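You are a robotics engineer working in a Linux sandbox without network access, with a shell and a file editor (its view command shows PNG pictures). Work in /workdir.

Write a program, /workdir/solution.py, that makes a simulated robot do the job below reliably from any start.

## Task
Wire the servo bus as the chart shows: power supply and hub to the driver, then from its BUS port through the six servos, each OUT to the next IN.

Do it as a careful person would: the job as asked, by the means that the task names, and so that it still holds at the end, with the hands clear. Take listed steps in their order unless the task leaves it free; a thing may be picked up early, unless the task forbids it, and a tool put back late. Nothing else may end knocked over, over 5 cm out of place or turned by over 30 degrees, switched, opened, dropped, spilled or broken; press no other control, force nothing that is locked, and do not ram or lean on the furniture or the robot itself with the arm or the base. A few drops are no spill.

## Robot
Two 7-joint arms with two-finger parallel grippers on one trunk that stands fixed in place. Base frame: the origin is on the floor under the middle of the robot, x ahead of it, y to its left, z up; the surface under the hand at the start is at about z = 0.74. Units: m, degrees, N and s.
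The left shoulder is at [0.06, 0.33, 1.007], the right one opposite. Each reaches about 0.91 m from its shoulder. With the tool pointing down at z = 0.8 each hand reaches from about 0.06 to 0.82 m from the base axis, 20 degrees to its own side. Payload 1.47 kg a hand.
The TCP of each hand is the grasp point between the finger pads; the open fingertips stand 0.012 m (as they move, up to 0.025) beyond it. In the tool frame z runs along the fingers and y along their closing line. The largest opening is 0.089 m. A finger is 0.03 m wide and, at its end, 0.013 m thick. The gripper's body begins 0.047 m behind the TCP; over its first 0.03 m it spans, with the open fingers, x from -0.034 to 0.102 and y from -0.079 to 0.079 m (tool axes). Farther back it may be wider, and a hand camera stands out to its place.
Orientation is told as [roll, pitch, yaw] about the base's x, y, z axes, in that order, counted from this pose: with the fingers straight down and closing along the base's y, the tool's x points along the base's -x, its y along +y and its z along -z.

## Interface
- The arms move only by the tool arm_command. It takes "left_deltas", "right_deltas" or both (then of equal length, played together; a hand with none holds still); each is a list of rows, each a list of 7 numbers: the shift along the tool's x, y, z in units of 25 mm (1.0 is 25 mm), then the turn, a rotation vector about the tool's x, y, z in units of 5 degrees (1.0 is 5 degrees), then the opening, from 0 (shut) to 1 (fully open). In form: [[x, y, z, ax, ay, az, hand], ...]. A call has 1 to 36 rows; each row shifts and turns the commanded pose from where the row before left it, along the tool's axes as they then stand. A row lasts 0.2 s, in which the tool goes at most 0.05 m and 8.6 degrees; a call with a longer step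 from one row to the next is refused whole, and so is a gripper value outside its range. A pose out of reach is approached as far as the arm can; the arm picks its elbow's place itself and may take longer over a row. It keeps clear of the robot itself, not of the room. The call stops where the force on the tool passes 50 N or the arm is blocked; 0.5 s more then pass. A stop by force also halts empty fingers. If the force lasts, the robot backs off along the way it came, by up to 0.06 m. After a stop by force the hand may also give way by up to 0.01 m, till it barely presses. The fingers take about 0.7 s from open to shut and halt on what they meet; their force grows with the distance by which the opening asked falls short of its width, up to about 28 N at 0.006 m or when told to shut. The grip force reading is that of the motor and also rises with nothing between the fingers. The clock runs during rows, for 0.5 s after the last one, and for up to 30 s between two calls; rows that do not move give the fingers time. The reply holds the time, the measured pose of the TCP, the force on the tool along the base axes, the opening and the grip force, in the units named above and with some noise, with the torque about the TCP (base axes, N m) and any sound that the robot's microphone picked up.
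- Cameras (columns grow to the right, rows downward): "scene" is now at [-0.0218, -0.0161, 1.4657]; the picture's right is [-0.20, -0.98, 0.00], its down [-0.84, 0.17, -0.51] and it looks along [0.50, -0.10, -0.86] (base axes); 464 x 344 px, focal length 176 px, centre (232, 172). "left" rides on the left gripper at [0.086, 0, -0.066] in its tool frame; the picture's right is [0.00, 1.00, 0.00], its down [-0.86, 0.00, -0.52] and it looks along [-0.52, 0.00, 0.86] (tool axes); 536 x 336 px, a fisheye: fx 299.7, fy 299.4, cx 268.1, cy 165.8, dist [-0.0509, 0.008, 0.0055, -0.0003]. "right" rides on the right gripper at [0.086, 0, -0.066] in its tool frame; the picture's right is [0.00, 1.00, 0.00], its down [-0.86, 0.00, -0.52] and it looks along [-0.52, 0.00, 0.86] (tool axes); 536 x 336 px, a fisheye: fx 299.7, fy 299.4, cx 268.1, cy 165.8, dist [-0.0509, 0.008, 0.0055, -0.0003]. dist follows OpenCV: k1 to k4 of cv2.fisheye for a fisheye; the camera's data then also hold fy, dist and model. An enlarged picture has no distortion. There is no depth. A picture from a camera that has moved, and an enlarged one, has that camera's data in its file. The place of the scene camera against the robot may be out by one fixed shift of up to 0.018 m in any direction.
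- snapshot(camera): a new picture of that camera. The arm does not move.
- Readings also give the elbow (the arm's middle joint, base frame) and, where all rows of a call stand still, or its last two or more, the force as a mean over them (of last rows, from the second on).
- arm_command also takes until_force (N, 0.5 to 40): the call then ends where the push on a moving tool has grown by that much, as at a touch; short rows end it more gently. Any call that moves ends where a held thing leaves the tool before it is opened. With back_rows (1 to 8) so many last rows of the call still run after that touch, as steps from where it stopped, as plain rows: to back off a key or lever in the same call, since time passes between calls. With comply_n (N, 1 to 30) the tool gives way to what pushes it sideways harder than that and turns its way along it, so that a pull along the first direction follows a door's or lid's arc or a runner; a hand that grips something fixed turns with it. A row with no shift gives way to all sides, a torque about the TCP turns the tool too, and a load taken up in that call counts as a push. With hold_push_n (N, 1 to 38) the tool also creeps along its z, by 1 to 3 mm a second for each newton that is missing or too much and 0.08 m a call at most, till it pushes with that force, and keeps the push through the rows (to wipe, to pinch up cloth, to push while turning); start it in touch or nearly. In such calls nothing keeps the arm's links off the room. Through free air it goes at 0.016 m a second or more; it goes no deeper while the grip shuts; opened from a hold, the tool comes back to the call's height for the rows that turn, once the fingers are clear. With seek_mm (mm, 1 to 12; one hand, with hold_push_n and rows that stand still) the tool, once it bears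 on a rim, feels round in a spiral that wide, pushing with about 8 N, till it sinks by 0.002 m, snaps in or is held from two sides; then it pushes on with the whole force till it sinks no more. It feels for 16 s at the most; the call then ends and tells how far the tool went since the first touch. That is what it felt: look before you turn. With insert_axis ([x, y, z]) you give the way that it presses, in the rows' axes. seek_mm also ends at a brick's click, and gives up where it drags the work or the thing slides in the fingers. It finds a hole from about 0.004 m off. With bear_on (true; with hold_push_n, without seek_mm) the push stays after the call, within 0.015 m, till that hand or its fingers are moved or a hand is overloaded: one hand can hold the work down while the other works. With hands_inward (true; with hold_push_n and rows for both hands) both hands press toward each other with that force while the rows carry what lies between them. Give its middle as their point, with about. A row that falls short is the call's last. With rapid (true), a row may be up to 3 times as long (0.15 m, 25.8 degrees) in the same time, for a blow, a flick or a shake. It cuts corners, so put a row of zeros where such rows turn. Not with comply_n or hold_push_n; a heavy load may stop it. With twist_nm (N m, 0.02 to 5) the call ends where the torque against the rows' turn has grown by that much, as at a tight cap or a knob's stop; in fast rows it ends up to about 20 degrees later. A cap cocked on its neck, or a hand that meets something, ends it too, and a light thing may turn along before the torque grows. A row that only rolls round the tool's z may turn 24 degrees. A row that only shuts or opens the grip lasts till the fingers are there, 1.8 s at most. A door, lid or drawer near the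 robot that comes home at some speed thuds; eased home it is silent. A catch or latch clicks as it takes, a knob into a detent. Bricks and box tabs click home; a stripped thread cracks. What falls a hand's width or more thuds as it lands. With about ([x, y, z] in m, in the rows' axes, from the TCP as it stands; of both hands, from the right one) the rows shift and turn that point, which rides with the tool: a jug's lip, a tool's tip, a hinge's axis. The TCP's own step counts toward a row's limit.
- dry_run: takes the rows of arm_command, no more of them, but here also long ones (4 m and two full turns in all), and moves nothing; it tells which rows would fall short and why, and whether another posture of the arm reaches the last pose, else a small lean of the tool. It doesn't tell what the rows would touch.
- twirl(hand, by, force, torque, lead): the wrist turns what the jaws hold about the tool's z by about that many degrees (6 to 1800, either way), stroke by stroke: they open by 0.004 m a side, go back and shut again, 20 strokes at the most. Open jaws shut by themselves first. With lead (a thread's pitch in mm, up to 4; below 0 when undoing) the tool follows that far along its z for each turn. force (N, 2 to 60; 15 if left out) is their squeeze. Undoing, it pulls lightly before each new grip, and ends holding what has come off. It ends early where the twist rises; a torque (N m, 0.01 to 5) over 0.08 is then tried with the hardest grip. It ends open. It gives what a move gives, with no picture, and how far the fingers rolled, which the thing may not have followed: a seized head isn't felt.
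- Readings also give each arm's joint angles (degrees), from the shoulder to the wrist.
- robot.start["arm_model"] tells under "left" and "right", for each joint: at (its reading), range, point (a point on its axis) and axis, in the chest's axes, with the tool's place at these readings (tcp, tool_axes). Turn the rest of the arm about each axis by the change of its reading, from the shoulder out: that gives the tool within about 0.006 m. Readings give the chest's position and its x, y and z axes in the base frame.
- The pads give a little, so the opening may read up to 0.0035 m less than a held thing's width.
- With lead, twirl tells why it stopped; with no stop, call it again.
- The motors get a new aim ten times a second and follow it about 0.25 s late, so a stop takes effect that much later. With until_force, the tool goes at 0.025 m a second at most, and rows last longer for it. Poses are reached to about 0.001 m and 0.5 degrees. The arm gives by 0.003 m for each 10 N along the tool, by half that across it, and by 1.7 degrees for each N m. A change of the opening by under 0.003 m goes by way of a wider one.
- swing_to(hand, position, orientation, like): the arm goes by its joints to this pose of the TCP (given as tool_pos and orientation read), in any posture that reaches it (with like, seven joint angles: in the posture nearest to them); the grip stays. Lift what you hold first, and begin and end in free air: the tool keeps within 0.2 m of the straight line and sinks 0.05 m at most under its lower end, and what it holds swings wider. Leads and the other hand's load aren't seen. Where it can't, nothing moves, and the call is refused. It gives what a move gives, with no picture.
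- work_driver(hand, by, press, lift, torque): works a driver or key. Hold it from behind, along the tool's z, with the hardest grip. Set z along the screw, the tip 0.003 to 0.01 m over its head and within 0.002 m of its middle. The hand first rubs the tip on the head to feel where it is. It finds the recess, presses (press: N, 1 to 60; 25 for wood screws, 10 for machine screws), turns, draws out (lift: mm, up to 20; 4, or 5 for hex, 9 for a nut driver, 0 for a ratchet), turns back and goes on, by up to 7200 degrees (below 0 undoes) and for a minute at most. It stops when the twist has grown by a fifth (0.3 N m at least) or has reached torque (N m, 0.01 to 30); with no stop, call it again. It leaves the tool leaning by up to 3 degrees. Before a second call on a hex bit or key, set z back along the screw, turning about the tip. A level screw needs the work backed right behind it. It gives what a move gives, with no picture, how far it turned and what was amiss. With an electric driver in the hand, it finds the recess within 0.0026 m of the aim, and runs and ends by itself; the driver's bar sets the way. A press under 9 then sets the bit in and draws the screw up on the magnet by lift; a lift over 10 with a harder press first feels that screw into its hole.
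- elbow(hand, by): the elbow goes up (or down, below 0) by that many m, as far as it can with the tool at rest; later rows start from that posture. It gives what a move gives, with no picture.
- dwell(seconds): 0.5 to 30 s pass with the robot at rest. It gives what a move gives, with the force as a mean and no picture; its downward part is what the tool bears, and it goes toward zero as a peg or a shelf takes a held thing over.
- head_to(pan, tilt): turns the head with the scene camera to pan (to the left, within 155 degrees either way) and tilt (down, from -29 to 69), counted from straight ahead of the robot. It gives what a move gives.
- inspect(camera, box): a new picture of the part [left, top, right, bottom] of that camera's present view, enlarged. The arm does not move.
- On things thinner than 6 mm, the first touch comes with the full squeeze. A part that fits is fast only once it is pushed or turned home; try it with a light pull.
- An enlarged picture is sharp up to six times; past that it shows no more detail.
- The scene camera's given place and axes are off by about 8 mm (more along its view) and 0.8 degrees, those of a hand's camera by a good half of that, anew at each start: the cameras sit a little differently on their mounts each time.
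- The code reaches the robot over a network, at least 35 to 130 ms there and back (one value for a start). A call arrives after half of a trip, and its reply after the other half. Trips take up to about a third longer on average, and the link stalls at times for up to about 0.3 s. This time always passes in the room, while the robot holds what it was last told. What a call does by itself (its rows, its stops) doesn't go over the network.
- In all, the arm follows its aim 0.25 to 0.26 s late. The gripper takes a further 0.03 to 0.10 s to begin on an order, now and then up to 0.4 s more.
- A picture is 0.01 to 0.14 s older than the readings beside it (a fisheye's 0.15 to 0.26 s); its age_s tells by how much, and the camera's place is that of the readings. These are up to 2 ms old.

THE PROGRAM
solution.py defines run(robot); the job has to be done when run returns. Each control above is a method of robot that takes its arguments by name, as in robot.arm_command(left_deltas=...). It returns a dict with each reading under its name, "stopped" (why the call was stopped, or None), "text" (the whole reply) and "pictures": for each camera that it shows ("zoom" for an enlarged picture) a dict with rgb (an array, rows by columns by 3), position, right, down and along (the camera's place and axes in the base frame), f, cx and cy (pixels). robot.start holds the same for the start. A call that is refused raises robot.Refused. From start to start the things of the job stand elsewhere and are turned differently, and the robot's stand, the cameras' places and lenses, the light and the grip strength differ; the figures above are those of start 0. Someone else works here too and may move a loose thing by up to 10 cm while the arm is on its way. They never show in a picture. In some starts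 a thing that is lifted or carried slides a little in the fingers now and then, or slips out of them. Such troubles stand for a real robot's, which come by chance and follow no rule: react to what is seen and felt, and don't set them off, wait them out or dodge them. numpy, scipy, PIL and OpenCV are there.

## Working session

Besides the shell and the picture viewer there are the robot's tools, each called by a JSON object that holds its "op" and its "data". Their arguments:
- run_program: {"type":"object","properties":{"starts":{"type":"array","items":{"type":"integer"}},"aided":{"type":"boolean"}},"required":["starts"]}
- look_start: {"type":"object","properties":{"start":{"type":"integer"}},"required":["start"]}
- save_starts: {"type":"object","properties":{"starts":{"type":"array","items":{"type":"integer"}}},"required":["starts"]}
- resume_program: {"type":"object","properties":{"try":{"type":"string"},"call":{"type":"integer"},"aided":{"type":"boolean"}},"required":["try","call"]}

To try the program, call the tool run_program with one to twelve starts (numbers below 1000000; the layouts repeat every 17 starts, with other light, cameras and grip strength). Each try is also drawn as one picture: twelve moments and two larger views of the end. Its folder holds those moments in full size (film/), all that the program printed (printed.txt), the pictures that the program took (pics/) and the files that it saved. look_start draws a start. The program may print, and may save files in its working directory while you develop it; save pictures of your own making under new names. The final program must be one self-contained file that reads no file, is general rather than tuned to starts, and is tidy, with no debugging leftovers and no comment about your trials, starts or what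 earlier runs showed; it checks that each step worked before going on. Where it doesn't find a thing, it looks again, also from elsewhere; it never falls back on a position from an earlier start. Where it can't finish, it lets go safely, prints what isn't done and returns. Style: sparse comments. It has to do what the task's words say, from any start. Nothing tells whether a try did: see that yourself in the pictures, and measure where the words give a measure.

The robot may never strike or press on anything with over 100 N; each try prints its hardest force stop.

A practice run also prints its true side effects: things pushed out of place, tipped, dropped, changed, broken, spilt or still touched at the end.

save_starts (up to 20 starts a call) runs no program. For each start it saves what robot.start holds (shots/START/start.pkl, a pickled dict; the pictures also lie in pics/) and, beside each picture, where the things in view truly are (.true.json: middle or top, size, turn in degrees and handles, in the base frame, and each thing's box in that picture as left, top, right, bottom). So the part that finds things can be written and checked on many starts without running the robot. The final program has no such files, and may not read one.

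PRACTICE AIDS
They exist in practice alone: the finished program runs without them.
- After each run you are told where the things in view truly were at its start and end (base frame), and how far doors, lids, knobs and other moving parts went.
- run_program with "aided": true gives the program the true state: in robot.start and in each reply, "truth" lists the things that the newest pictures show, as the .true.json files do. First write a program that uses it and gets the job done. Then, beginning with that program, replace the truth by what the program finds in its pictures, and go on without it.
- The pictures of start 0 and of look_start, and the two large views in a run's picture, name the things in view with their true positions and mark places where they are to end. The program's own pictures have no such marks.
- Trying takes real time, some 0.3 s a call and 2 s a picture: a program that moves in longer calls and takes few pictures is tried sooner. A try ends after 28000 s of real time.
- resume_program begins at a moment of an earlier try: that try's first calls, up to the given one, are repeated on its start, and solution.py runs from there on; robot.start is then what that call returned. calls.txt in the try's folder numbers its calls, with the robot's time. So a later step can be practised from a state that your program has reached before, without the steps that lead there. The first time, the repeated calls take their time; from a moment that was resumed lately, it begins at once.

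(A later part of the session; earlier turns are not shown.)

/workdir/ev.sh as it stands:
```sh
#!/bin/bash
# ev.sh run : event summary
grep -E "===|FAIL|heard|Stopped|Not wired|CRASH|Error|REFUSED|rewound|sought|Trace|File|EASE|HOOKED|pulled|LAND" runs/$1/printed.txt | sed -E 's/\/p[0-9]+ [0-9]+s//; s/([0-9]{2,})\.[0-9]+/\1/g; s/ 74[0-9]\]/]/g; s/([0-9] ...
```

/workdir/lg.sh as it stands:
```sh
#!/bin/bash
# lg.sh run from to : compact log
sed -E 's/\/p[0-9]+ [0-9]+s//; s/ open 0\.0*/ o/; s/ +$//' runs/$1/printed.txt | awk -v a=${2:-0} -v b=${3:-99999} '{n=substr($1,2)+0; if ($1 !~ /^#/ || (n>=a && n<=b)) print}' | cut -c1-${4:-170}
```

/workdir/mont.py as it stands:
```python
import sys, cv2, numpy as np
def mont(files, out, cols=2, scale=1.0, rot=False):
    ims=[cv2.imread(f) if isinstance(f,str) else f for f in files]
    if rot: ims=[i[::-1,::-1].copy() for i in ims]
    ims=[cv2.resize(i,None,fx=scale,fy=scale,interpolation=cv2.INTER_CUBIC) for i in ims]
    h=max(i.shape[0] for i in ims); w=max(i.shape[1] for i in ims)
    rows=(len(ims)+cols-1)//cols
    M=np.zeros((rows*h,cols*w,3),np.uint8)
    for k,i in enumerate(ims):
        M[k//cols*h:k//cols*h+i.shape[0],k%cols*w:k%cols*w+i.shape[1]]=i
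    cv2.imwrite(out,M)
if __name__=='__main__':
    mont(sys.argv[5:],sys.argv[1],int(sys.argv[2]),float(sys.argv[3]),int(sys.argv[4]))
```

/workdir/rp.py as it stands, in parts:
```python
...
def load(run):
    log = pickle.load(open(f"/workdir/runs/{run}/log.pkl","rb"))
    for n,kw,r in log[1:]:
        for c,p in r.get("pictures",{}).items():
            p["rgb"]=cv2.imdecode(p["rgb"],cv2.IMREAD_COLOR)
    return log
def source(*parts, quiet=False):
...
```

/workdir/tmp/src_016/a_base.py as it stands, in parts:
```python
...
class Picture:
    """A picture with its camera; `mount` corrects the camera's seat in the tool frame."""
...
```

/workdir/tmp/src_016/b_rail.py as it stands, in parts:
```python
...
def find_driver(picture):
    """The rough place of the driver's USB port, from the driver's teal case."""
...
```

{"op": "run_program", "data": {"starts": [24,25,26,28,30,34,35,36,37,38,39,40]}}

```text
start 24: the program ran to its end; ended at 1055 s after 545 calls; force stops 0; side effects: none; picture: runs/016_start24/film.png
truly, at the start (base frame, m): power lead middle [0.449, 0.305, 0.743]; power plug middle [0.524, 0.356, 0.746], turned -71.0 degrees; power plug middle [0.54, 0.31, 0.746], turned -71.0 degrees; usb lead middle [0.348, 0.186, 0.742]; usb plug middle [0.436, 0.168, 0.746], turned -118.0 degrees; usb plug middle [0.417, 0.124, 0.746], turned -117.0 degrees; servo lead middle [0.432, 0.128, 0.743]; servo plug middle [0.496, 0.163, 0.746], turned -79.0 degrees; servo plug middle [0.504, 0.115, 0.746], turned -80.0 degrees; servo lead middle [0.348, -0.036, 0.743]; servo plug middle [0.415, -0.008, 0.746], turned -86.0 degrees; servo plug middle [0.418, -0.056, 0.746], turned -86.0 degrees; servo lead middle [0.455, -0.083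, 0.743]; servo plug middle [0.53, -0.068, 0.746], turned -108.0 degrees; servo plug middle [0.515, -0.114, 0.746], turned -108.0 degrees; servo lead middle [0.306, -0.193, 0.743]
truly, at the end (base frame, m): power lead middle [0.484, 0.197, 0.756]; power plug middle [0.564, 0.27, 0.774], turned -90.0 degrees; power plug middle [0.564, 0.125, 0.773], turned -90.0 degrees; usb lead middle [0.479, 0.138, 0.757]; usb plug middle [0.563, 0.19, 0.774], turned -90.0 degrees; usb plug middle [0.563, 0.085, 0.773], turned -90.0 degrees; servo lead middle [0.495, 0.012, 0.767]; servo plug middle [0.562, 0.045, 0.774], turned -90.0 degrees; servo plug middle [0.562, -0.021, 0.774], turned -90.0 degrees; servo lead middle [0.494, -0.166, 0.768]; servo plug middle [0.563, -0.137, 0.774], turned -90.0 degrees; servo plug middle [0.562, -0.197, 0.774], turned -90.0 degrees; servo lead middle [0.496, -0.09, 0.766]; servo plug middle [0.562, -0.049, 0.774], turned -90.0 degrees; servo plug middle [0.562, -0.109, 0.774], turned -90.0 degrees; servo lead middle [0.494, -0.254, 0.767]

start 25: the program ran to its end; ended at 150 s after 118 calls; force stops 0; side effects: none; picture: runs/016_start25/film.png
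truly, at the start (base frame, m): power lead middle [0.323, 0.302, 0.743]; power plug middle [0.414, 0.309, 0.746], turned -101.0 degrees; power plug middle [0.404, 0.262, 0.746], turned -101.0 degrees; usb lead middle [0.367, 0.182, 0.743]; usb plug middle [0.451, 0.218, 0.746], turned -82.0 degrees; usb plug middle [0.457, 0.171, 0.746], turned -82.0 degrees; servo lead middle [0.332, 0.083, 0.743]; servo plug middle [0.382, 0.137, 0.746], turned -62.0 degrees; servo plug middle [0.405, 0.095, 0.746], turned -62.0 degrees; servo lead middle [0.393, 0.043, 0.743]; servo plug middle [0.459, 0.074, 0.746], turned -84.0 degrees; servo plug middle [0.464, 0.026, 0.746], turned -84.0 degrees; servo lead middle [0.292, -0.117, 0.743]; servo plug middle [0.348, -0.071, 0.746], turned -69.0 degrees; servo plug middle [0.365, -0.115, 0.746], turned -69.0 degrees; servo lead middle [0.334, -0.179, 0.743]
truly, at the end (base frame, m): power lead middle [0.323, 0.302, 0.743]; power plug middle [0.414, 0.309, 0.746], turned -101.0 degrees; power plug middle [0.404, 0.262, 0.746], turned -101.0 degrees; usb lead middle [0.367, 0.182, 0.743]; usb plug middle [0.451, 0.218, 0.746], turned -82.0 degrees; usb plug middle [0.457, 0.171, 0.746], turned -82.0 degrees; servo lead middle [0.332, 0.083, 0.743]; servo plug middle [0.382, 0.137, 0.746], turned -62.0 degrees; servo plug middle [0.405, 0.095, 0.746], turned -62.0 degrees; servo lead middle [0.393, 0.043, 0.743]; servo plug middle [0.459, 0.074, 0.746], turned -84.0 degrees; servo plug middle [0.464, 0.026, 0.746], turned -84.0 degrees; servo lead middle [0.292, -0.117, 0.743]; servo plug middle [0.348, -0.071, 0.746], turned -69.0 degrees; servo plug middle [0.365, -0.115, 0.746], turned -69.0 degrees; servo lead middle [0.334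, -0.179, 0.743]

start 26: the program ran to its end; ended at 1238 s after 615 calls; force stops 0; side effects: none; picture: runs/016_start26/film.png
truly, at the start (base frame, m): power lead middle [0.392, 0.307, 0.742]; power plug middle [0.464, 0.315, 0.746], turned -73.0 degrees; power plug middle [0.478, 0.269, 0.746], turned -73.0 degrees; usb lead middle [0.3, 0.285, 0.743]; usb plug middle [0.391, 0.288, 0.746], turned -104.0 degrees; usb plug middle [0.38, 0.242, 0.746], turned -104.0 degrees; servo lead middle [0.328, 0.169, 0.743]; servo plug middle [0.4, 0.175, 0.746], turned -104.0 degrees; servo plug middle [0.389, 0.129, 0.746], turned -104.0 degrees; servo lead middle [0.417, 0.099, 0.743]; servo plug middle [0.494, 0.1, 0.746], turned -125.0 degrees; servo plug middle [0.466, 0.061, 0.746], turned -125.0 degrees; servo lead middle [0.413, 0.02, 0.743]; servo plug middle [0.484, 0.005, 0.746], turned -121.0 degrees; servo plug middle [0.459, -0.036, 0.746], turned -121.0 degrees; servo lead middle [0.403, -0.155, 0.743]
truly, at the end (base frame, m): power lead middle [0.44, 0.31, 0.759]; power plug middle [0.514, 0.37, 0.774], turned -90.0 degrees; power plug middle [0.514, 0.225, 0.774], turned -90.0 degrees; usb lead middle [0.429, 0.237, 0.759]; usb plug middle [0.514, 0.29, 0.774], turned -90.0 degrees; usb plug middle [0.513, 0.185, 0.774], turned -90.0 degrees; servo lead middle [0.444, -0.331, 0.768]; servo plug middle [0.512, -0.301, 0.774], turned -90.0 degrees; servo plug middle [0.512, -0.361, 0.774], turned -90.0 degrees; servo lead middle [0.449, 0.095, 0.766]; servo plug middle [0.513, 0.145, 0.774], turned -90.0 degrees; servo plug middle [0.512, 0.079, 0.774], turned -90.0 degrees; servo lead middle [0.444, 0.021, 0.767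]; servo plug middle [0.513, 0.051, 0.774], turned -90.0 degrees; servo plug middle [0.512, -0.009, 0.774], turned -90.0 degrees; servo lead middle [0.446, -0.055, 0.769]

start 28: the program ran to its end; ended at 1248 s after 641 calls; force stops 0; side effects: none; picture: runs/016_start28/film.png
truly, at the start (base frame, m): power lead middle [0.576, 0.337, 0.743]; power plug middle [0.665, 0.355, 0.746], turned -93.0 degrees; power plug middle [0.662, 0.308, 0.746], turned -93.0 degrees; usb lead middle [0.602, 0.227, 0.743]; usb plug middle [0.693, 0.232, 0.746], turned -103.0 degrees; usb plug middle [0.683, 0.185, 0.746], turned -103.0 degrees; servo lead middle [0.573, 0.107, 0.743]; servo plug middle [0.635, 0.146, 0.746], turned -77.0 degrees; servo plug middle [0.646, 0.099, 0.746], turned -77.0 degrees; servo lead middle [0.502, 0.01, 0.743]; servo plug middle [0.57, 0.039, 0.746], turned -86.0 degrees; servo plug middle [0.573, -0.009, 0.746], turned -86.0 degrees; servo lead middle [0.551, -0.088, 0.743]; servo plug middle [0.62, -0.063, 0.746], turned -89.0 degrees; servo plug middle [0.621, -0.111, 0.746], turned -89.0 degrees; servo lead middle [0.504, -0.211, 0.743]
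truly, at the end (base frame, m): power lead middle [0.634, 0.247, 0.758]; power plug middle [0.714, 0.32, 0.774], turned -89.0 degrees; power plug middle [0.714, 0.175, 0.774], turned -90.0 degrees; usb lead middle [0.63, 0.191, 0.757]; usb plug middle [0.714, 0.24, 0.774], turned -90.0 degrees; usb plug middle [0.714, 0.134, 0.774], turned -90.0 degrees; servo lead middle [0.644, 0.062, 0.768]; servo plug middle [0.712, 0.094, 0.774], turned -90.0 degrees; servo plug middle [0.712, 0.028, 0.774], turned -90.0 degrees; servo lead middle [0.644, -0.116, 0.769]; servo plug middle [0.712, -0.087, 0.774], turned -90.0 degrees; servo plug middle [0.712, -0.147, 0.775], turned -90.0 degrees; servo lead middle [0.644, -0.03, 0.767]; servo plug middle [0.712, 0.0, 0.774], turned -88.0 degrees; servo plug middle [0.712, -0.059, 0.774], turned -90.0 degrees; servo lead middle [0.644, -0.204, 0.768]

start 30: the program ran to its end; ended at 1193 s after 629 calls; force stops 0; side effects: none; picture: runs/016_start30/film.png
truly, at the start (base frame, m): power lead middle [0.392, 0.359, 0.743]; power plug middle [0.482, 0.372, 0.746], turned -97.0 degrees; power plug middle [0.476, 0.324, 0.746], turned -97.0 degrees; usb lead middle [0.38, 0.238, 0.743]; usb plug middle [0.471, 0.231, 0.746], turned -110.0 degrees; usb plug middle [0.455, 0.186, 0.746], turned -109.0 degrees; servo lead middle [0.464, 0.088, 0.745]; servo plug middle [0.523, 0.128, 0.746], turned -72.0 degrees; servo plug middle [0.538, 0.082, 0.746], turned -72.0 degrees; servo lead middle [0.391, 0.074, 0.743]; servo plug middle [0.458, 0.103, 0.746], turned -86.0 degrees; servo plug middle [0.461, 0.055, 0.746], turned -86.0 degrees; servo lead middle [0.429, -0.065, 0.743]; servo plug middle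 [0.501, -0.078, 0.746], turned -120.0 degrees; servo plug middle [0.477, -0.12, 0.746], turned -120.0 degrees; servo lead middle [0.448, -0.17, 0.743]
truly, at the end (base frame, m): power lead middle [0.484, 0.241, 0.76]; power plug middle [0.564, 0.32, 0.773], turned -90.0 degrees; power plug middle [0.564, 0.175, 0.774], turned -90.0 degrees; usb lead middle [0.48, 0.188, 0.758]; usb plug middle [0.564, 0.24, 0.774], turned -90.0 degrees; usb plug middle [0.564, 0.135, 0.774], turned -90.0 degrees; servo lead middle [0.494, 0.066, 0.77]; servo plug middle [0.562, 0.095, 0.774], turned -90.0 degrees; servo plug middle [0.562, 0.029, 0.774], turned -90.0 degrees; servo lead middle [0.494, -0.381, 0.768]; servo plug middle [0.562, -0.351, 0.774], turned -90.0 degrees; servo plug middle [0.562, -0.411, 0.774], turned -90.0 degrees; servo lead middle [0.494, -0.029, 0.769]; servo plug middle [0.562, 0.001, 0.775], turned -90.0 degrees; servo plug middle [0.562, -0.059, 0.774], turned -90.0 degrees; servo lead middle [0.494, -0.117, 0.768]

start 34: the program ran to its end; ended at 1378 s after 708 calls; force stops 0; side effects: none; picture: runs/016_start34/film.png
truly, at the start (base frame, m): power lead middle [0.383, 0.282, 0.743]; power plug middle [0.474, 0.279, 0.746], turned -107.0 degrees; power plug middle [0.46, 0.233, 0.746], turned -107.0 degrees; usb lead middle [0.406, 0.162, 0.743]; usb plug middle [0.494, 0.185, 0.746], turned -91.0 degrees; usb plug middle [0.494, 0.137, 0.746], turned -91.0 degrees; servo lead middle [0.368, 0.125, 0.744]; servo plug middle [0.434, 0.157, 0.746], turned -83.0 degrees; servo plug middle [0.438, 0.108, 0.746], turned -83.0 degrees; servo lead middle [0.43, -0.034, 0.743]; servo plug middle [0.487, -0.025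, 0.746], turned -80.0 degrees; servo plug middle [0.496, -0.072, 0.746], turned -80.0 degrees; servo lead middle [0.334, -0.085, 0.743]; servo plug middle [0.393, -0.042, 0.746], turned -73.0 degrees; servo plug middle [0.407, -0.088, 0.746], turned -73.0 degrees; servo lead middle [0.279, -0.169, 0.743]
truly, at the end (base frame, m): power lead middle [0.434, 0.244, 0.757]; power plug middle [0.513, 0.319, 0.774], turned -88.0 degrees; power plug middle [0.514, 0.175, 0.774], turned -90.0 degrees; usb lead middle [0.432, 0.198, 0.758]; usb plug middle [0.514, 0.24, 0.774], turned -90.0 degrees; usb plug middle [0.513, 0.134, 0.774], turned -88.0 degrees; servo lead middle [0.445, 0.059, 0.766]; servo plug middle [0.513, 0.095, 0.774], turned -90.0 degrees; servo plug middle [0.512, 0.029, 0.774], turned -90.0 degrees; servo lead middle [0.451, -0.01, 0.771]; servo plug middle [0.512, 0.001, 0.775], turned -90.0 degrees; servo plug middle [0.512, -0.059, 0.774], turned -90.0 degrees; servo lead middle [0.444, -0.117, 0.767]; servo plug middle [0.512, -0.087, 0.774], turned -90.0 degrees; servo plug middle [0.512, -0.147, 0.774], turned -90.0 degrees; servo lead middle [0.444, -0.204, 0.779]

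start 35: the program ran to its end; ended at 1567 s after 750 calls; force stops 0; side effects: none; picture: runs/016_start35/film.png
truly, at the start (base frame, m): power lead middle [0.488, 0.15, 0.743]; power plug middle [0.579, 0.159, 0.746], turned -99.0 degrees; power plug middle [0.571, 0.112, 0.746], turned -99.0 degrees; usb lead middle [0.562, 0.144, 0.743]; usb plug middle [0.646, 0.163, 0.746], turned -83.0 degrees; usb plug middle [0.652, 0.116, 0.746], turned -83.0 degrees; servo lead middle [0.618, 0.016, 0.743]; servo plug middle [0.681, 0.053, 0.746], turned -78.0 degrees; servo plug middle [0.691, 0.006, 0.746], turned -78.0 degrees; servo lead middle [0.623, -0.115, 0.743]; servo plug middle [0.677, -0.067, 0.746], turned -69.0 degrees; servo plug middle [0.696, -0.111, 0.746], turned -67.0 degrees; servo lead middle [0.552, -0.078, 0.743]; servo plug middle [0.62, -0.052, 0.746], turned -88.0 degrees; servo plug middle [0.622, -0.1, 0.746], turned -88.0 degrees; servo lead middle [0.592, -0.258, 0.743]
truly, at the end (base frame, m): power lead middle [0.636, 0.188, 0.759]; power plug middle [0.713, 0.27, 0.773], turned -92.0 degrees; power plug middle [0.714, 0.125, 0.774], turned -90.0 degrees; usb lead middle [0.634, 0.149, 0.757]; usb plug middle [0.713, 0.191, 0.773], turned -93.0 degrees; usb plug middle [0.713, 0.084, 0.774], turned -90.0 degrees; servo lead middle [0.645, 0.011, 0.768]; servo plug middle [0.713, 0.044, 0.774], turned -90.0 degrees; servo plug middle [0.712, -0.021, 0.774], turned -90.0 degrees; servo lead middle [0.644, -0.079, 0.768]; servo plug middle [0.712, -0.049, 0.774], turned -90.0 degrees; servo plug middle [0.712, -0.109, 0.774], turned -90.0 degrees; servo lead middle [0.644, -0.168, 0.767]; servo plug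 middle [0.712, -0.137, 0.774], turned -90.0 degrees; servo plug middle [0.712, -0.197, 0.774], turned -90.0 degrees; servo lead middle [0.644, -0.255, 0.767]

start 36: the program ran to its end; ended at 1074 s after 522 calls; force stops 0; side effects: none; picture: runs/016_start36/film.png
truly, at the start (base frame, m): power lead middle [0.308, 0.293, 0.743]; power plug middle [0.397, 0.313, 0.746], turned -93.0 degrees; power plug middle [0.395, 0.265, 0.746], turned -93.0 degrees; usb lead middle [0.33, 0.114, 0.743]; usb plug middle [0.389, 0.183, 0.746], turned -56.0 degrees; usb plug middle [0.416, 0.144, 0.746], turned -56.0 degrees; servo lead middle [0.422, 0.148, 0.743]; servo plug middle [0.487, 0.18, 0.746], turned -83.0 degrees; servo plug middle [0.494, 0.133, 0.746], turned -82.0 degrees; servo lead middle [0.352, -0.012, 0.743]; servo plug middle [0.422, 0.005, 0.746], turned -96.0 degrees; servo plug middle [0.417, -0.043, 0.746], turned -96.0 degrees; servo lead middle [0.382, -0.177, 0.743]; servo plug middle [0.432, -0.124, 0.746], turned -63.0 degrees; servo plug middle [0.454, -0.167, 0.746], turned -63.0 degrees; servo lead middle [0.31, -0.237, 0.743]
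truly, at the end (base frame, m): power lead middle [0.434, 0.197, 0.758]; power plug middle [0.514, 0.27, 0.774], turned -90.0 degrees; power plug middle [0.514, 0.125, 0.774], turned -90.0 degrees; usb lead middle [0.43, 0.137, 0.758]; usb plug middle [0.514, 0.19, 0.774], turned -90.0 degrees; usb plug middle [0.514, 0.085, 0.774], turned -90.0 degrees; servo lead middle [0.446, 0.008, 0.763]; servo plug middle [0.512, 0.045, 0.775], turned -90.0 degrees; servo plug middle [0.512, -0.021, 0.774], turned -90.0 degrees; servo lead middle [0.444, -0.167, 0.768]; servo plug middle [0.512, -0.137, 0.774], turned -90.0 degrees; servo plug middle [0.512, -0.197, 0.774], turned -90.0 degrees; servo lead middle [0.445, -0.087, 0.764]; servo plug middle [0.512, -0.05, 0.774], turned -89.0 degrees; servo plug middle [0.512, -0.109, 0.774], turned -89.0 degrees; servo lead middle [0.327, -0.355, 0.744]

start 37: the program ran to its end; ended at 1712 s after 849 calls; force stops 0; side effects: none; picture: runs/016_start37/film.png
truly, at the start (base frame, m): power lead middle [0.381, 0.249, 0.743]; power plug middle [0.467, 0.277, 0.746], turned -87.0 degrees; power plug middle [0.469, 0.229, 0.746], turned -87.0 degrees; usb lead middle [0.418, 0.124, 0.743]; usb plug middle [0.505, 0.152, 0.746], turned -88.0 degrees; usb plug middle [0.506, 0.104, 0.746], turned -87.0 degrees; servo lead middle [0.383, 0.083, 0.744]; servo plug middle [0.451, 0.112, 0.746], turned -87.0 degrees; servo plug middle [0.453, 0.062, 0.746], turned -85.0 degrees; servo lead middle [0.469, 0.029, 0.743]; servo plug middle [0.534, 0.06, 0.746], turned -83.0 degrees; servo plug middle [0.54, 0.013, 0.746], turned -83.0 degrees; servo lead middle [0.457, -0.16, 0.743]; servo plug middle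 [0.516, -0.117, 0.746], turned -73.0 degrees; servo plug middle [0.53, -0.163, 0.746], turned -73.0 degrees; servo lead middle [0.407, -0.289, 0.743]
truly, at the end (base frame, m): power lead middle [0.484, 0.143, 0.757]; power plug middle [0.564, 0.219, 0.774], turned -89.0 degrees; power plug middle [0.563, 0.075, 0.774], turned -91.0 degrees; usb lead middle [0.484, 0.099, 0.758]; usb plug middle [0.564, 0.14, 0.774], turned -90.0 degrees; usb plug middle [0.563, 0.035, 0.773], turned -90.0 degrees; servo lead middle [0.496, -0.474, 0.764]; servo plug middle [0.562, -0.451, 0.775], turned -90.0 degrees; servo plug middle [0.562, -0.512, 0.775], turned -90.0 degrees; servo lead middle [0.494, -0.038, 0.768]; servo plug middle [0.562, -0.005, 0.774], turned -90.0 degrees; servo plug middle [0.562, -0.071, 0.774], turned -90.0 degrees; servo lead middle [0.494, -0.128, 0.767]; servo plug middle [0.562, -0.099, 0.774], turned -90.0 degrees; servo plug middle [0.562, -0.159, 0.774], turned -92.0 degrees; servo lead middle [0.494, -0.217, 0.767]

start 38: the program ran to its end; ended at 1329 s after 676 calls; force stops 0; side effects: none; picture: runs/016_start38/film.png
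truly, at the start (base frame, m): power lead middle [0.602, 0.381, 0.743]; power plug middle [0.671, 0.439, 0.746], turned -65.0 degrees; power plug middle [0.692, 0.396, 0.746], turned -65.0 degrees; usb lead middle [0.514, 0.296, 0.743]; usb plug middle [0.596, 0.337, 0.746], turned -79.0 degrees; usb plug middle [0.605, 0.29, 0.746], turned -79.0 degrees; servo lead middle [0.621, 0.275, 0.743]; servo plug middle [0.681, 0.322, 0.746], turned -98.0 degrees; servo plug middle [0.675, 0.274, 0.746], turned -98.0 degrees; servo lead middle [0.568, 0.119, 0.743]; servo plug middle [0.637, 0.142, 0.746], turned -91.0 degrees; servo plug middle [0.636, 0.093, 0.746], turned -91.0 degrees; servo lead middle [0.566, 0.049, 0.743]; servo plug middle [0.638, 0.058, 0.746], turned -102.0 degrees; servo plug middle [0.628, 0.011, 0.746], turned -102.0 degrees; servo lead middle [0.585, -0.058, 0.743]
truly, at the end (base frame, m): power lead middle [0.633, 0.347, 0.76]; power plug middle [0.713, 0.42, 0.775], turned -89.0 degrees; power plug middle [0.714, 0.275, 0.774], turned -90.0 degrees; usb lead middle [0.629, 0.287, 0.76]; usb plug middle [0.714, 0.34, 0.774], turned -90.0 degrees; usb plug middle [0.713, 0.235, 0.774], turned -90.0 degrees; servo lead middle [0.652, -0.3, 0.76]; servo plug middle [0.712, -0.251, 0.774], turned -90.0 degrees; servo plug middle [0.712, -0.311, 0.774], turned -90.0 degrees; servo lead middle [0.644, 0.162, 0.768]; servo plug middle [0.713, 0.194, 0.774], turned -90.0 degrees; servo plug middle [0.712, 0.129, 0.774], turned -91.0 degrees; servo lead middle [0.645, 0.071, 0.764]; servo plug middle [0.712, 0.1, 0.774], turned -90.0 degrees; servo plug middle [0.713, 0.041, 0.774], turned -90.0 degrees; servo lead middle [0.645, -0.021, 0.769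]

start 39: the program ran to its end; ended at 1250 s after 629 calls; force stops 0; side effects: none; picture: runs/016_start39/film.png
truly, at the start (base frame, m): power lead middle [0.485, 0.279, 0.743]; power plug middle [0.572, 0.302, 0.746], turned -91.0 degrees; power plug middle [0.572, 0.254, 0.746], turned -91.0 degrees; usb lead middle [0.488, 0.186, 0.743]; usb plug middle [0.573, 0.218, 0.746], turned -85.0 degrees; usb plug middle [0.577, 0.17, 0.746], turned -85.0 degrees; servo lead middle [0.496, 0.087, 0.743]; servo plug middle [0.554, 0.13, 0.746], turned -72.0 degrees; servo plug middle [0.569, 0.085, 0.746], turned -72.0 degrees; servo lead middle [0.566, 0.085, 0.743]; servo plug middle [0.63, 0.12, 0.746], turned -80.0 degrees; servo plug middle [0.638, 0.072, 0.746], turned -80.0 degrees; servo lead middle [0.579, -0.148, 0.743]; servo plug middle [0.641, -0.111, 0.746], turned -78.0 degrees; servo plug middle [0.651, -0.158, 0.746], turned -78.0 degrees; servo lead middle [0.436, -0.133, 0.743]
truly, at the end (base frame, m): power lead middle [0.584, 0.247, 0.759]; power plug middle [0.664, 0.32, 0.774], turned -90.0 degrees; power plug middle [0.664, 0.175, 0.774], turned -90.0 degrees; usb lead middle [0.579, 0.188, 0.758]; usb plug middle [0.664, 0.24, 0.774], turned -90.0 degrees; usb plug middle [0.664, 0.135, 0.774], turned -90.0 degrees; servo lead middle [0.594, -0.029, 0.768]; servo plug middle [0.662, 0.0, 0.774], turned -90.0 degrees; servo plug middle [0.662, -0.059, 0.775], turned -90.0 degrees; servo lead middle [0.595, 0.064, 0.766]; servo plug middle [0.663, 0.095, 0.774], turned -90.0 degrees; servo plug middle [0.662, 0.028, 0.774], turned -90.0 degrees; servo lead middle [0.594, -0.117, 0.77]; servo plug middle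 [0.662, -0.087, 0.775], turned -90.0 degrees; servo plug middle [0.662, -0.147, 0.774], turned -90.0 degrees; servo lead middle [0.594, -0.205, 0.77]

start 40: the program ran to its end; ended at 1188 s after 610 calls; force stops 0; side effects: none; picture: runs/016_start40/film.png
truly, at the start (base frame, m): power lead middle [0.514, 0.336, 0.743]; power plug middle [0.604, 0.325, 0.746], turned -112.0 degrees; power plug middle [0.586, 0.28, 0.746], turned -112.0 degrees; usb lead middle [0.511, 0.149, 0.743]; usb plug middle [0.593, 0.187, 0.746], turned -81.0 degrees; usb plug middle [0.601, 0.14, 0.746], turned -81.0 degrees; servo lead middle [0.576, 0.046, 0.743]; servo plug middle [0.644, 0.074, 0.746], turned -86.0 degrees; servo plug middle [0.647, 0.026, 0.746], turned -86.0 degrees; servo lead middle [0.565, -0.04, 0.743]; servo plug middle [0.637, -0.028, 0.746], turned -100.0 degrees; servo plug middle [0.629, -0.076, 0.746], turned -100.0 degrees; servo lead middle [0.433, -0.139, 0.743]; servo plug middle [0.488, -0.091, 0.746], turned -68.0 degrees; servo plug middle [0.506, -0.136, 0.746], turned -68.0 degrees; servo lead middle [0.523, -0.239, 0.743]
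truly, at the end (base frame, m): power lead middle [0.584, 0.197, 0.758]; power plug middle [0.664, 0.27, 0.774], turned -90.0 degrees; power plug middle [0.664, 0.125, 0.774], turned -90.0 degrees; usb lead middle [0.58, 0.138, 0.758]; usb plug middle [0.664, 0.189, 0.774], turned -90.0 degrees; usb plug middle [0.664, 0.085, 0.774], turned -90.0 degrees; servo lead middle [0.595, 0.012, 0.767]; servo plug middle [0.662, 0.044, 0.774], turned -90.0 degrees; servo plug middle [0.662, -0.021, 0.774], turned -90.0 degrees; servo lead middle [0.594, -0.079, 0.768]; servo plug middle [0.662, -0.05, 0.774], turned -90.0 degrees; servo plug middle [0.662, -0.109, 0.774], turned -90.0 degrees; servo lead middle [0.594, -0.431, 0.769]; servo plug middle [0.662, -0.401, 0.774], turned -90.0 degrees; servo plug middle [0.662, -0.461, 0.774], turned -90.0 degrees; servo lead middle [0.594, -0.167, 0.769]
```

```bash
cd /workdir; grep -H -E "Stopped|Not wired|CRASH" runs/016_*/printed.txt | cut -c6-120 | head -20; grep -c INJECT runs/016_*/printed.txt | sed 's/.*start//; s/\/printed.txt//' | tr '\n' ' '; echo; ./lg.sh 016_start25 0 60 150 | grep -v " at " | head -50; ./ev.sh 016_start36 | tail -22
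```

```text
016_start25/printed.txt:Stopped: the driver was not found.
016_start25/printed.txt:Not wired: supply OUT to driver DC.
016_start25/printed.txt:Not wired: hub USB to driver USB.
016_start25/printed.txt:Not wired: driver BUS to servo 1 IN.
016_start25/printed.txt:Not wired: servo 1 OUT to servo 2 IN.
016_start25/printed.txt:Not wired: servo 2 OUT to servo 3 IN.
016_start25/printed.txt:Not wired: servo 3 OUT to servo 4 IN.
016_start25/printed.txt:Not wired: servo 4 OUT to servo 5 IN.
016_start25/printed.txt:Not wired: servo 5 OUT to servo 6 IN.
016_start36/printed.txt:Stopped: no hand gets a view of the leads.
016_start36/printed.txt:Not wired: servo 4 OUT to servo 5 IN.
016_start36/printed.txt:Not wired: servo 5 OUT to servo 6 IN.
24:3 25:0 26:6 28:6 30:2 34:6 35:5 36:3 37:10 38:6 39:6 40:6 
#5 rim driver DC [-25.42 -17.31 -10.3] 0.115
#5 rim driver USB [-25.42 -15.86 -10.41] 0.3756
#5 rim driver BUS [-25.42 -18.86 -10.67] 0.2972
#8 rim driver DC [-25.05 3.46 -13.96] 0.09782
#8 rim driver USB [-25.05 3.519 -13.88] 0.3377
#8 rim driver BUS [-25.05 1.893 -13.87] 0.2632
#11 rim driver DC [12.79 -10.72 -31.24] 0.186
#11 rim driver USB [12.79 -9.038 -29.94] 0.1403
#11 rim driver BUS [12.79 -10.27 -29.76] 0.3434
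#14 rim driver DC [-2.353e-15 3.437 27.64] 0.1321
#14 rim driver USB [-2.353e-15 6.437 27.35] 0.4584
#14 rim driver BUS [-2.353e-15 3.437 27.22] 0.3989
#17 rim driver DC [15.6 19.52 13.27] 0.126
#17 rim driver USB [15.6 20.53 12.97] 0.4149
#17 rim driver BUS [15.6 21.4 12.7] 0.4054
#27 rim driver DC [-25.2 -6.478 -0.538] 0.0805
#27 rim driver USB [-25.2 -5.074 -0.1758] 0.3727
#27 rim driver BUS [-25.2 -8.074 -0.4835] 0.3583
#30 rim driver DC [12.81 -20.99 -30.81] 0.1098
#30 rim driver USB [12.81 -21.35 -31.04] 0.1312
#30 rim driver BUS [12.81 -21.25 -30.73] 0.3237
#33 rim driver DC [6.363 -2.227 20.76] 0.1356
#33 rim driver USB [6.363 0.7728 20.44] 0.4417
#33 rim driver BUS [6.363 0.06716 20.27] 0.3893
#36 rim driver DC [-3.141 0.8287 26.01] 0.1244
#36 rim driver USB [-3.141 -0.3038 26.85] 0.4308
#36 rim driver BUS [-3.141 0.106 26.58] 0.4322
#46 rim driver DC [-25.1 -17.3 -10.66] 0.1324
#46 rim driver USB [-25.1 -17.79 -11.07] 0.3839
#46 rim driver BUS [-25.1 -18.14 -11.17] 0.2484
#49 rim driver DC [-21.39 0.4536 -14.03] 0.06831
#49 rim driver USB [-21.39 -0.01065 -14.02] 0.185
#49 rim driver BUS [-21.39 -1.161 -13.85] 0.4272
#52 rim driver DC [-19.03 14.43 44.2] 0.1566
#52 rim driver USB [-19.03 15.16 44.28] 0.3963
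#52 rim driver BUS [-19.03 14.28 44.23] 0.3218
#55 rim driver DC [-6.259 -13.43 29.94] 0.1482
#55 rim driver USB [-6.259 -15.26 30.25] 0.3185
#55 rim driver BUS [-6.259 -14.26 30.11] 0.3337
Stopped: the driver was not found.
Not wired: supply OUT to driver DC.
Not wired: hub USB to driver USB.
Not wired: driver BUS to servo 1 IN.
Not wired: servo 1 OUT to servo 2 IN.
Not wired: servo 2 OUT to servo 3 IN.
Not wired: servo 3 OUT to servo 4 IN.
Not wired: servo 4 OUT to servo 5 IN.
Not wired: servo 5 OUT to servo 6 IN.

#363 plug [291 -88] 52 -> servo 2 OUT SNAP
#381 plug [374 -232] -94 -> servo 3 IN SNAP
#398 plug [439 -255] -68 -> [427 -316]
#411 plug [431 -97] 98 -> [343 -213] trapped True
#415 tow [431 -97] 98 at [374 -184] 71 by [-76 -128]
#425 plug [365 -227] 66 -> servo 3 OUT
#430 LAND -0.0
#432 LAND 0.0
#434 LAND -0.0
#436 FAIL take RW
#441 plug [469 -332] 36 -> servo 3 OUT SNAP
#458 plug [481 -328] -36 -> servo 4 IN
#465 INJECT drop 0.4
#468 FAIL insert
#473 plug [502 -274] -6 -> servo 4 IN SNAP
#491 plug [365 -227] 68 -> servo 4 OUT tries 1
#495 tow [365 -227] 68 at [355 -253] 58 by [-22 -45] RW
#510 REFUSED swing_to it found no way there; nothing moved
#514 REFUSED swing_to it found no way there; nothing moved RW
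Stopped: no hand gets a view of the leads.
Not wired: servo 4 OUT to servo 5 IN.
Not wired: servo 5 OUT to servo 6 IN.
```

```bash
cd /workdir && ls runs/016_start25/pics | head -8; python3 - <<'EOF'
from rp import *
from mont import mont
S=source("a_base","b_rail",quiet=True)
log=load("016_start25"); ims=[]
for n,kw,r in log[1:]:
    for c,p in r.get("pictures",{}).items():
        if c=="scene":
            print(S.find_driver(S.Picture(p)))
        if (c=="scene" and not ims) or (c=="zoom" and len(ims)<3): ims.append(cv2.resize(p["rgb"][...,::-1],(500,400)))
mont(ims,"tmp/m.jpg",3)
EOF
grep -m3 "rail" runs/014_start8/printed.txt | cut -c1-150; ./lg.sh 016_start36 495 520 260 | grep -v pair
```

```text
000_left.json
000_left.png
000_right.json
000_right.png
000_scene.json
000_scene.png
002_scene.json
002_scene.png
[0.57877223 0.15002778 0.7742    ]
[0.57996304 0.15550822 0.7742    ]
[0.56975603 0.16623575 0.7742    ]
[0.57864293 0.14055846 0.7742    ]
[0.57879474 0.15548011 0.7742    ]
[0.57823292 0.15382631 0.7742    ]
#5/p2 10s rail [520.4 135.1 777.2] yaw -0.002482 mounts [2.146 0.2255 7.452 2.338 1.519 -1.714 9.275e-16 -1.366e-16 7.849e-16 -5.262e-18 -4.026e-16 2.
#8/p3 16s rail [524 134 776.2] yaw 0.002261 mounts [-1.399 -0.8031 8.974 2.717 4.858 -1.805 1.407e-15 -3.158e-17 -4.105e-16 2.708e-16 -5.875e-16 2.67e
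#11/p4 22s rail [523.8 136.5 773.6] yaw 0.06662 mounts [-0.6713 1.529 10.83 2.113 7.818 -1.932 2.624e-20 3.185e-20 1.478e-19 -2.874e-19 4.258e-20 -5.0
#495 === tow [365.6 -227.2 746.3] 68 at [355.4 -253.3 746.3] 58 by [-22 -45]
#496 left at [0.3513 -0.2602 0.8159] [0.1 0.3 58.1] off [-0.4 -0.9 0.6] F [-0.2 -0.6 0.8] o162
#497 left at [0.3518 -0.2594 0.7652] [0.1 0.3 58.1] off [0.1 -0.1 1.9] F [0.2 0.24 0.57] o162 stopped in row 16 (left hand): the force on the tool changed by as much as was asked; the commanded pose now lies on the row's line, as far along as the tool got
#498 left grip 0 -> 2.7 27 F [-0.12 0.09 0.14]
#499 left at [0.3302 -0.304 0.7682] [0.1 0.3 58.1] off [0.5 0.3 -0.1] F [0.35 -0.08 0.11] o27
#500 left grip 14 -> 13.7 0.2 F [-0.14 0 0.05]
#501 left at [0.33 -0.3038 0.8264] [0.2 -0.1 58.1] off [0.2 0.4 -23.9] F [-0.3 0.8 0.3] o137
#502 left at [0.33 -0.3037 0.826] [0.3 -0.2 58.1] off [0 0.1 -24.3] F [0 -0.2 0.2] o137
#503 left at [0.33 -0.3037 0.8261] [0.2 -0.2 58.1] off [0 0 -24.2] F [1.2 -0.1 -0.2] o137
#504 left at [0.33 -0.3037 0.8261] [0.2 -0.2 58.1] off [0 0 -24.2] F [0 -1.1 -0.5] o137
#505 left at [0.33 -0.3037 0.8261] [0.2 -0.2 58.1] off [-30 -703.7 -273.9] F [1.1 -0.3 0.5] o137
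#506 dry right hand would fall short: row 1, 2, 3 (row 1: the arm would meet the other arm; short by 0.036 m and 6.0 degrees; no clear posture reaches the last
#507 right at [0.3589 -0.4008 1.1] [0.1 -0.1 -9.9] off [-1.1 -0.8 -0.1] F [-0.01 0 -0.22] o89
#508 rewound right 1 [39 -42.5 -33.2 123.5 -21.8 93.7 -158.3]
#509 dry right hand would fall short: row 1, 2, 3 (row 1: the arm would meet the other arm; short by 0.036 m and 6.0 degrees; no clear posture reaches the last
#510 right at [0.3603 -0.3993 1.1] [-0.1 -0.1 -9.9] off [0.3 0.7 -0.4] F [-0.14 0.03 -0.04] o89
#510 REFUSED swing_to it found no way there; nothing moved
#511 dry right hand would fall short: row 1, 2, 3 (row 1: the arm would meet the other arm; short by 0.036 m and 6.0 degrees; no clear posture reaches the last
#512 right at [0.3598 -0.3999 1.1] [-0.1 -0.1 -9.9] off [-0.2 0.1 0.1] F [-0.09 -0.26 0] o89
#513 dry left hand would fall short: row 1, 2, 3, 4, 5, 6, 7 (row 1: the arm would meet the other arm; short by 0.014 m and 0.0 degrees; another posture of the
#514 left at [0.33 -0.3037 0.8261] [0.2 -0.2 58.1] off [-30 -703.7 -273.9] F [-0.4 -0.2 0.7] o888
#514 REFUSED swing_to it found no way there; nothing moved
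#515 dry left hand would fall short: row 1, 2, 3, 4, 5, 6, 7 (row 1: the arm would meet the other arm; short by 0.014 m and 0.0 degrees; another posture of the
#516 left at [0.33 -0.3037 0.8261] [0.2 -0.2 58.1] off [-30 -703.7 -273.9] F [0.5 0.5 -0.5] o888
#517 rewound left -1 [-78.7 -49 38.8 122.5 28.6 98.4 123.7]
#518 dry left hand would fall short: row 9, 10, 11, 12, 13 (row 9: joint 7 at its end (1 is at the shoulder); short by 0.006 m and 0.0 degrees; another posture
Stopped: no hand gets a view of the leads.
#519 left at [0.3599 0.3995 1.1] [-0.1 0 -10] off [-0.1 -0.5 -0.1] F [-0.16 -0.02 0.11] o888
#520 right at [0.3598 -0.4 1.1] [-0.1 -0.1 -9.9] off [-0.2 0 0.1] F [0.12 -0.15 -0.14] o89
Not wired: servo 4 OUT to servo 5 IN.
Not wired: servo 5 OUT to servo 6 IN.
```

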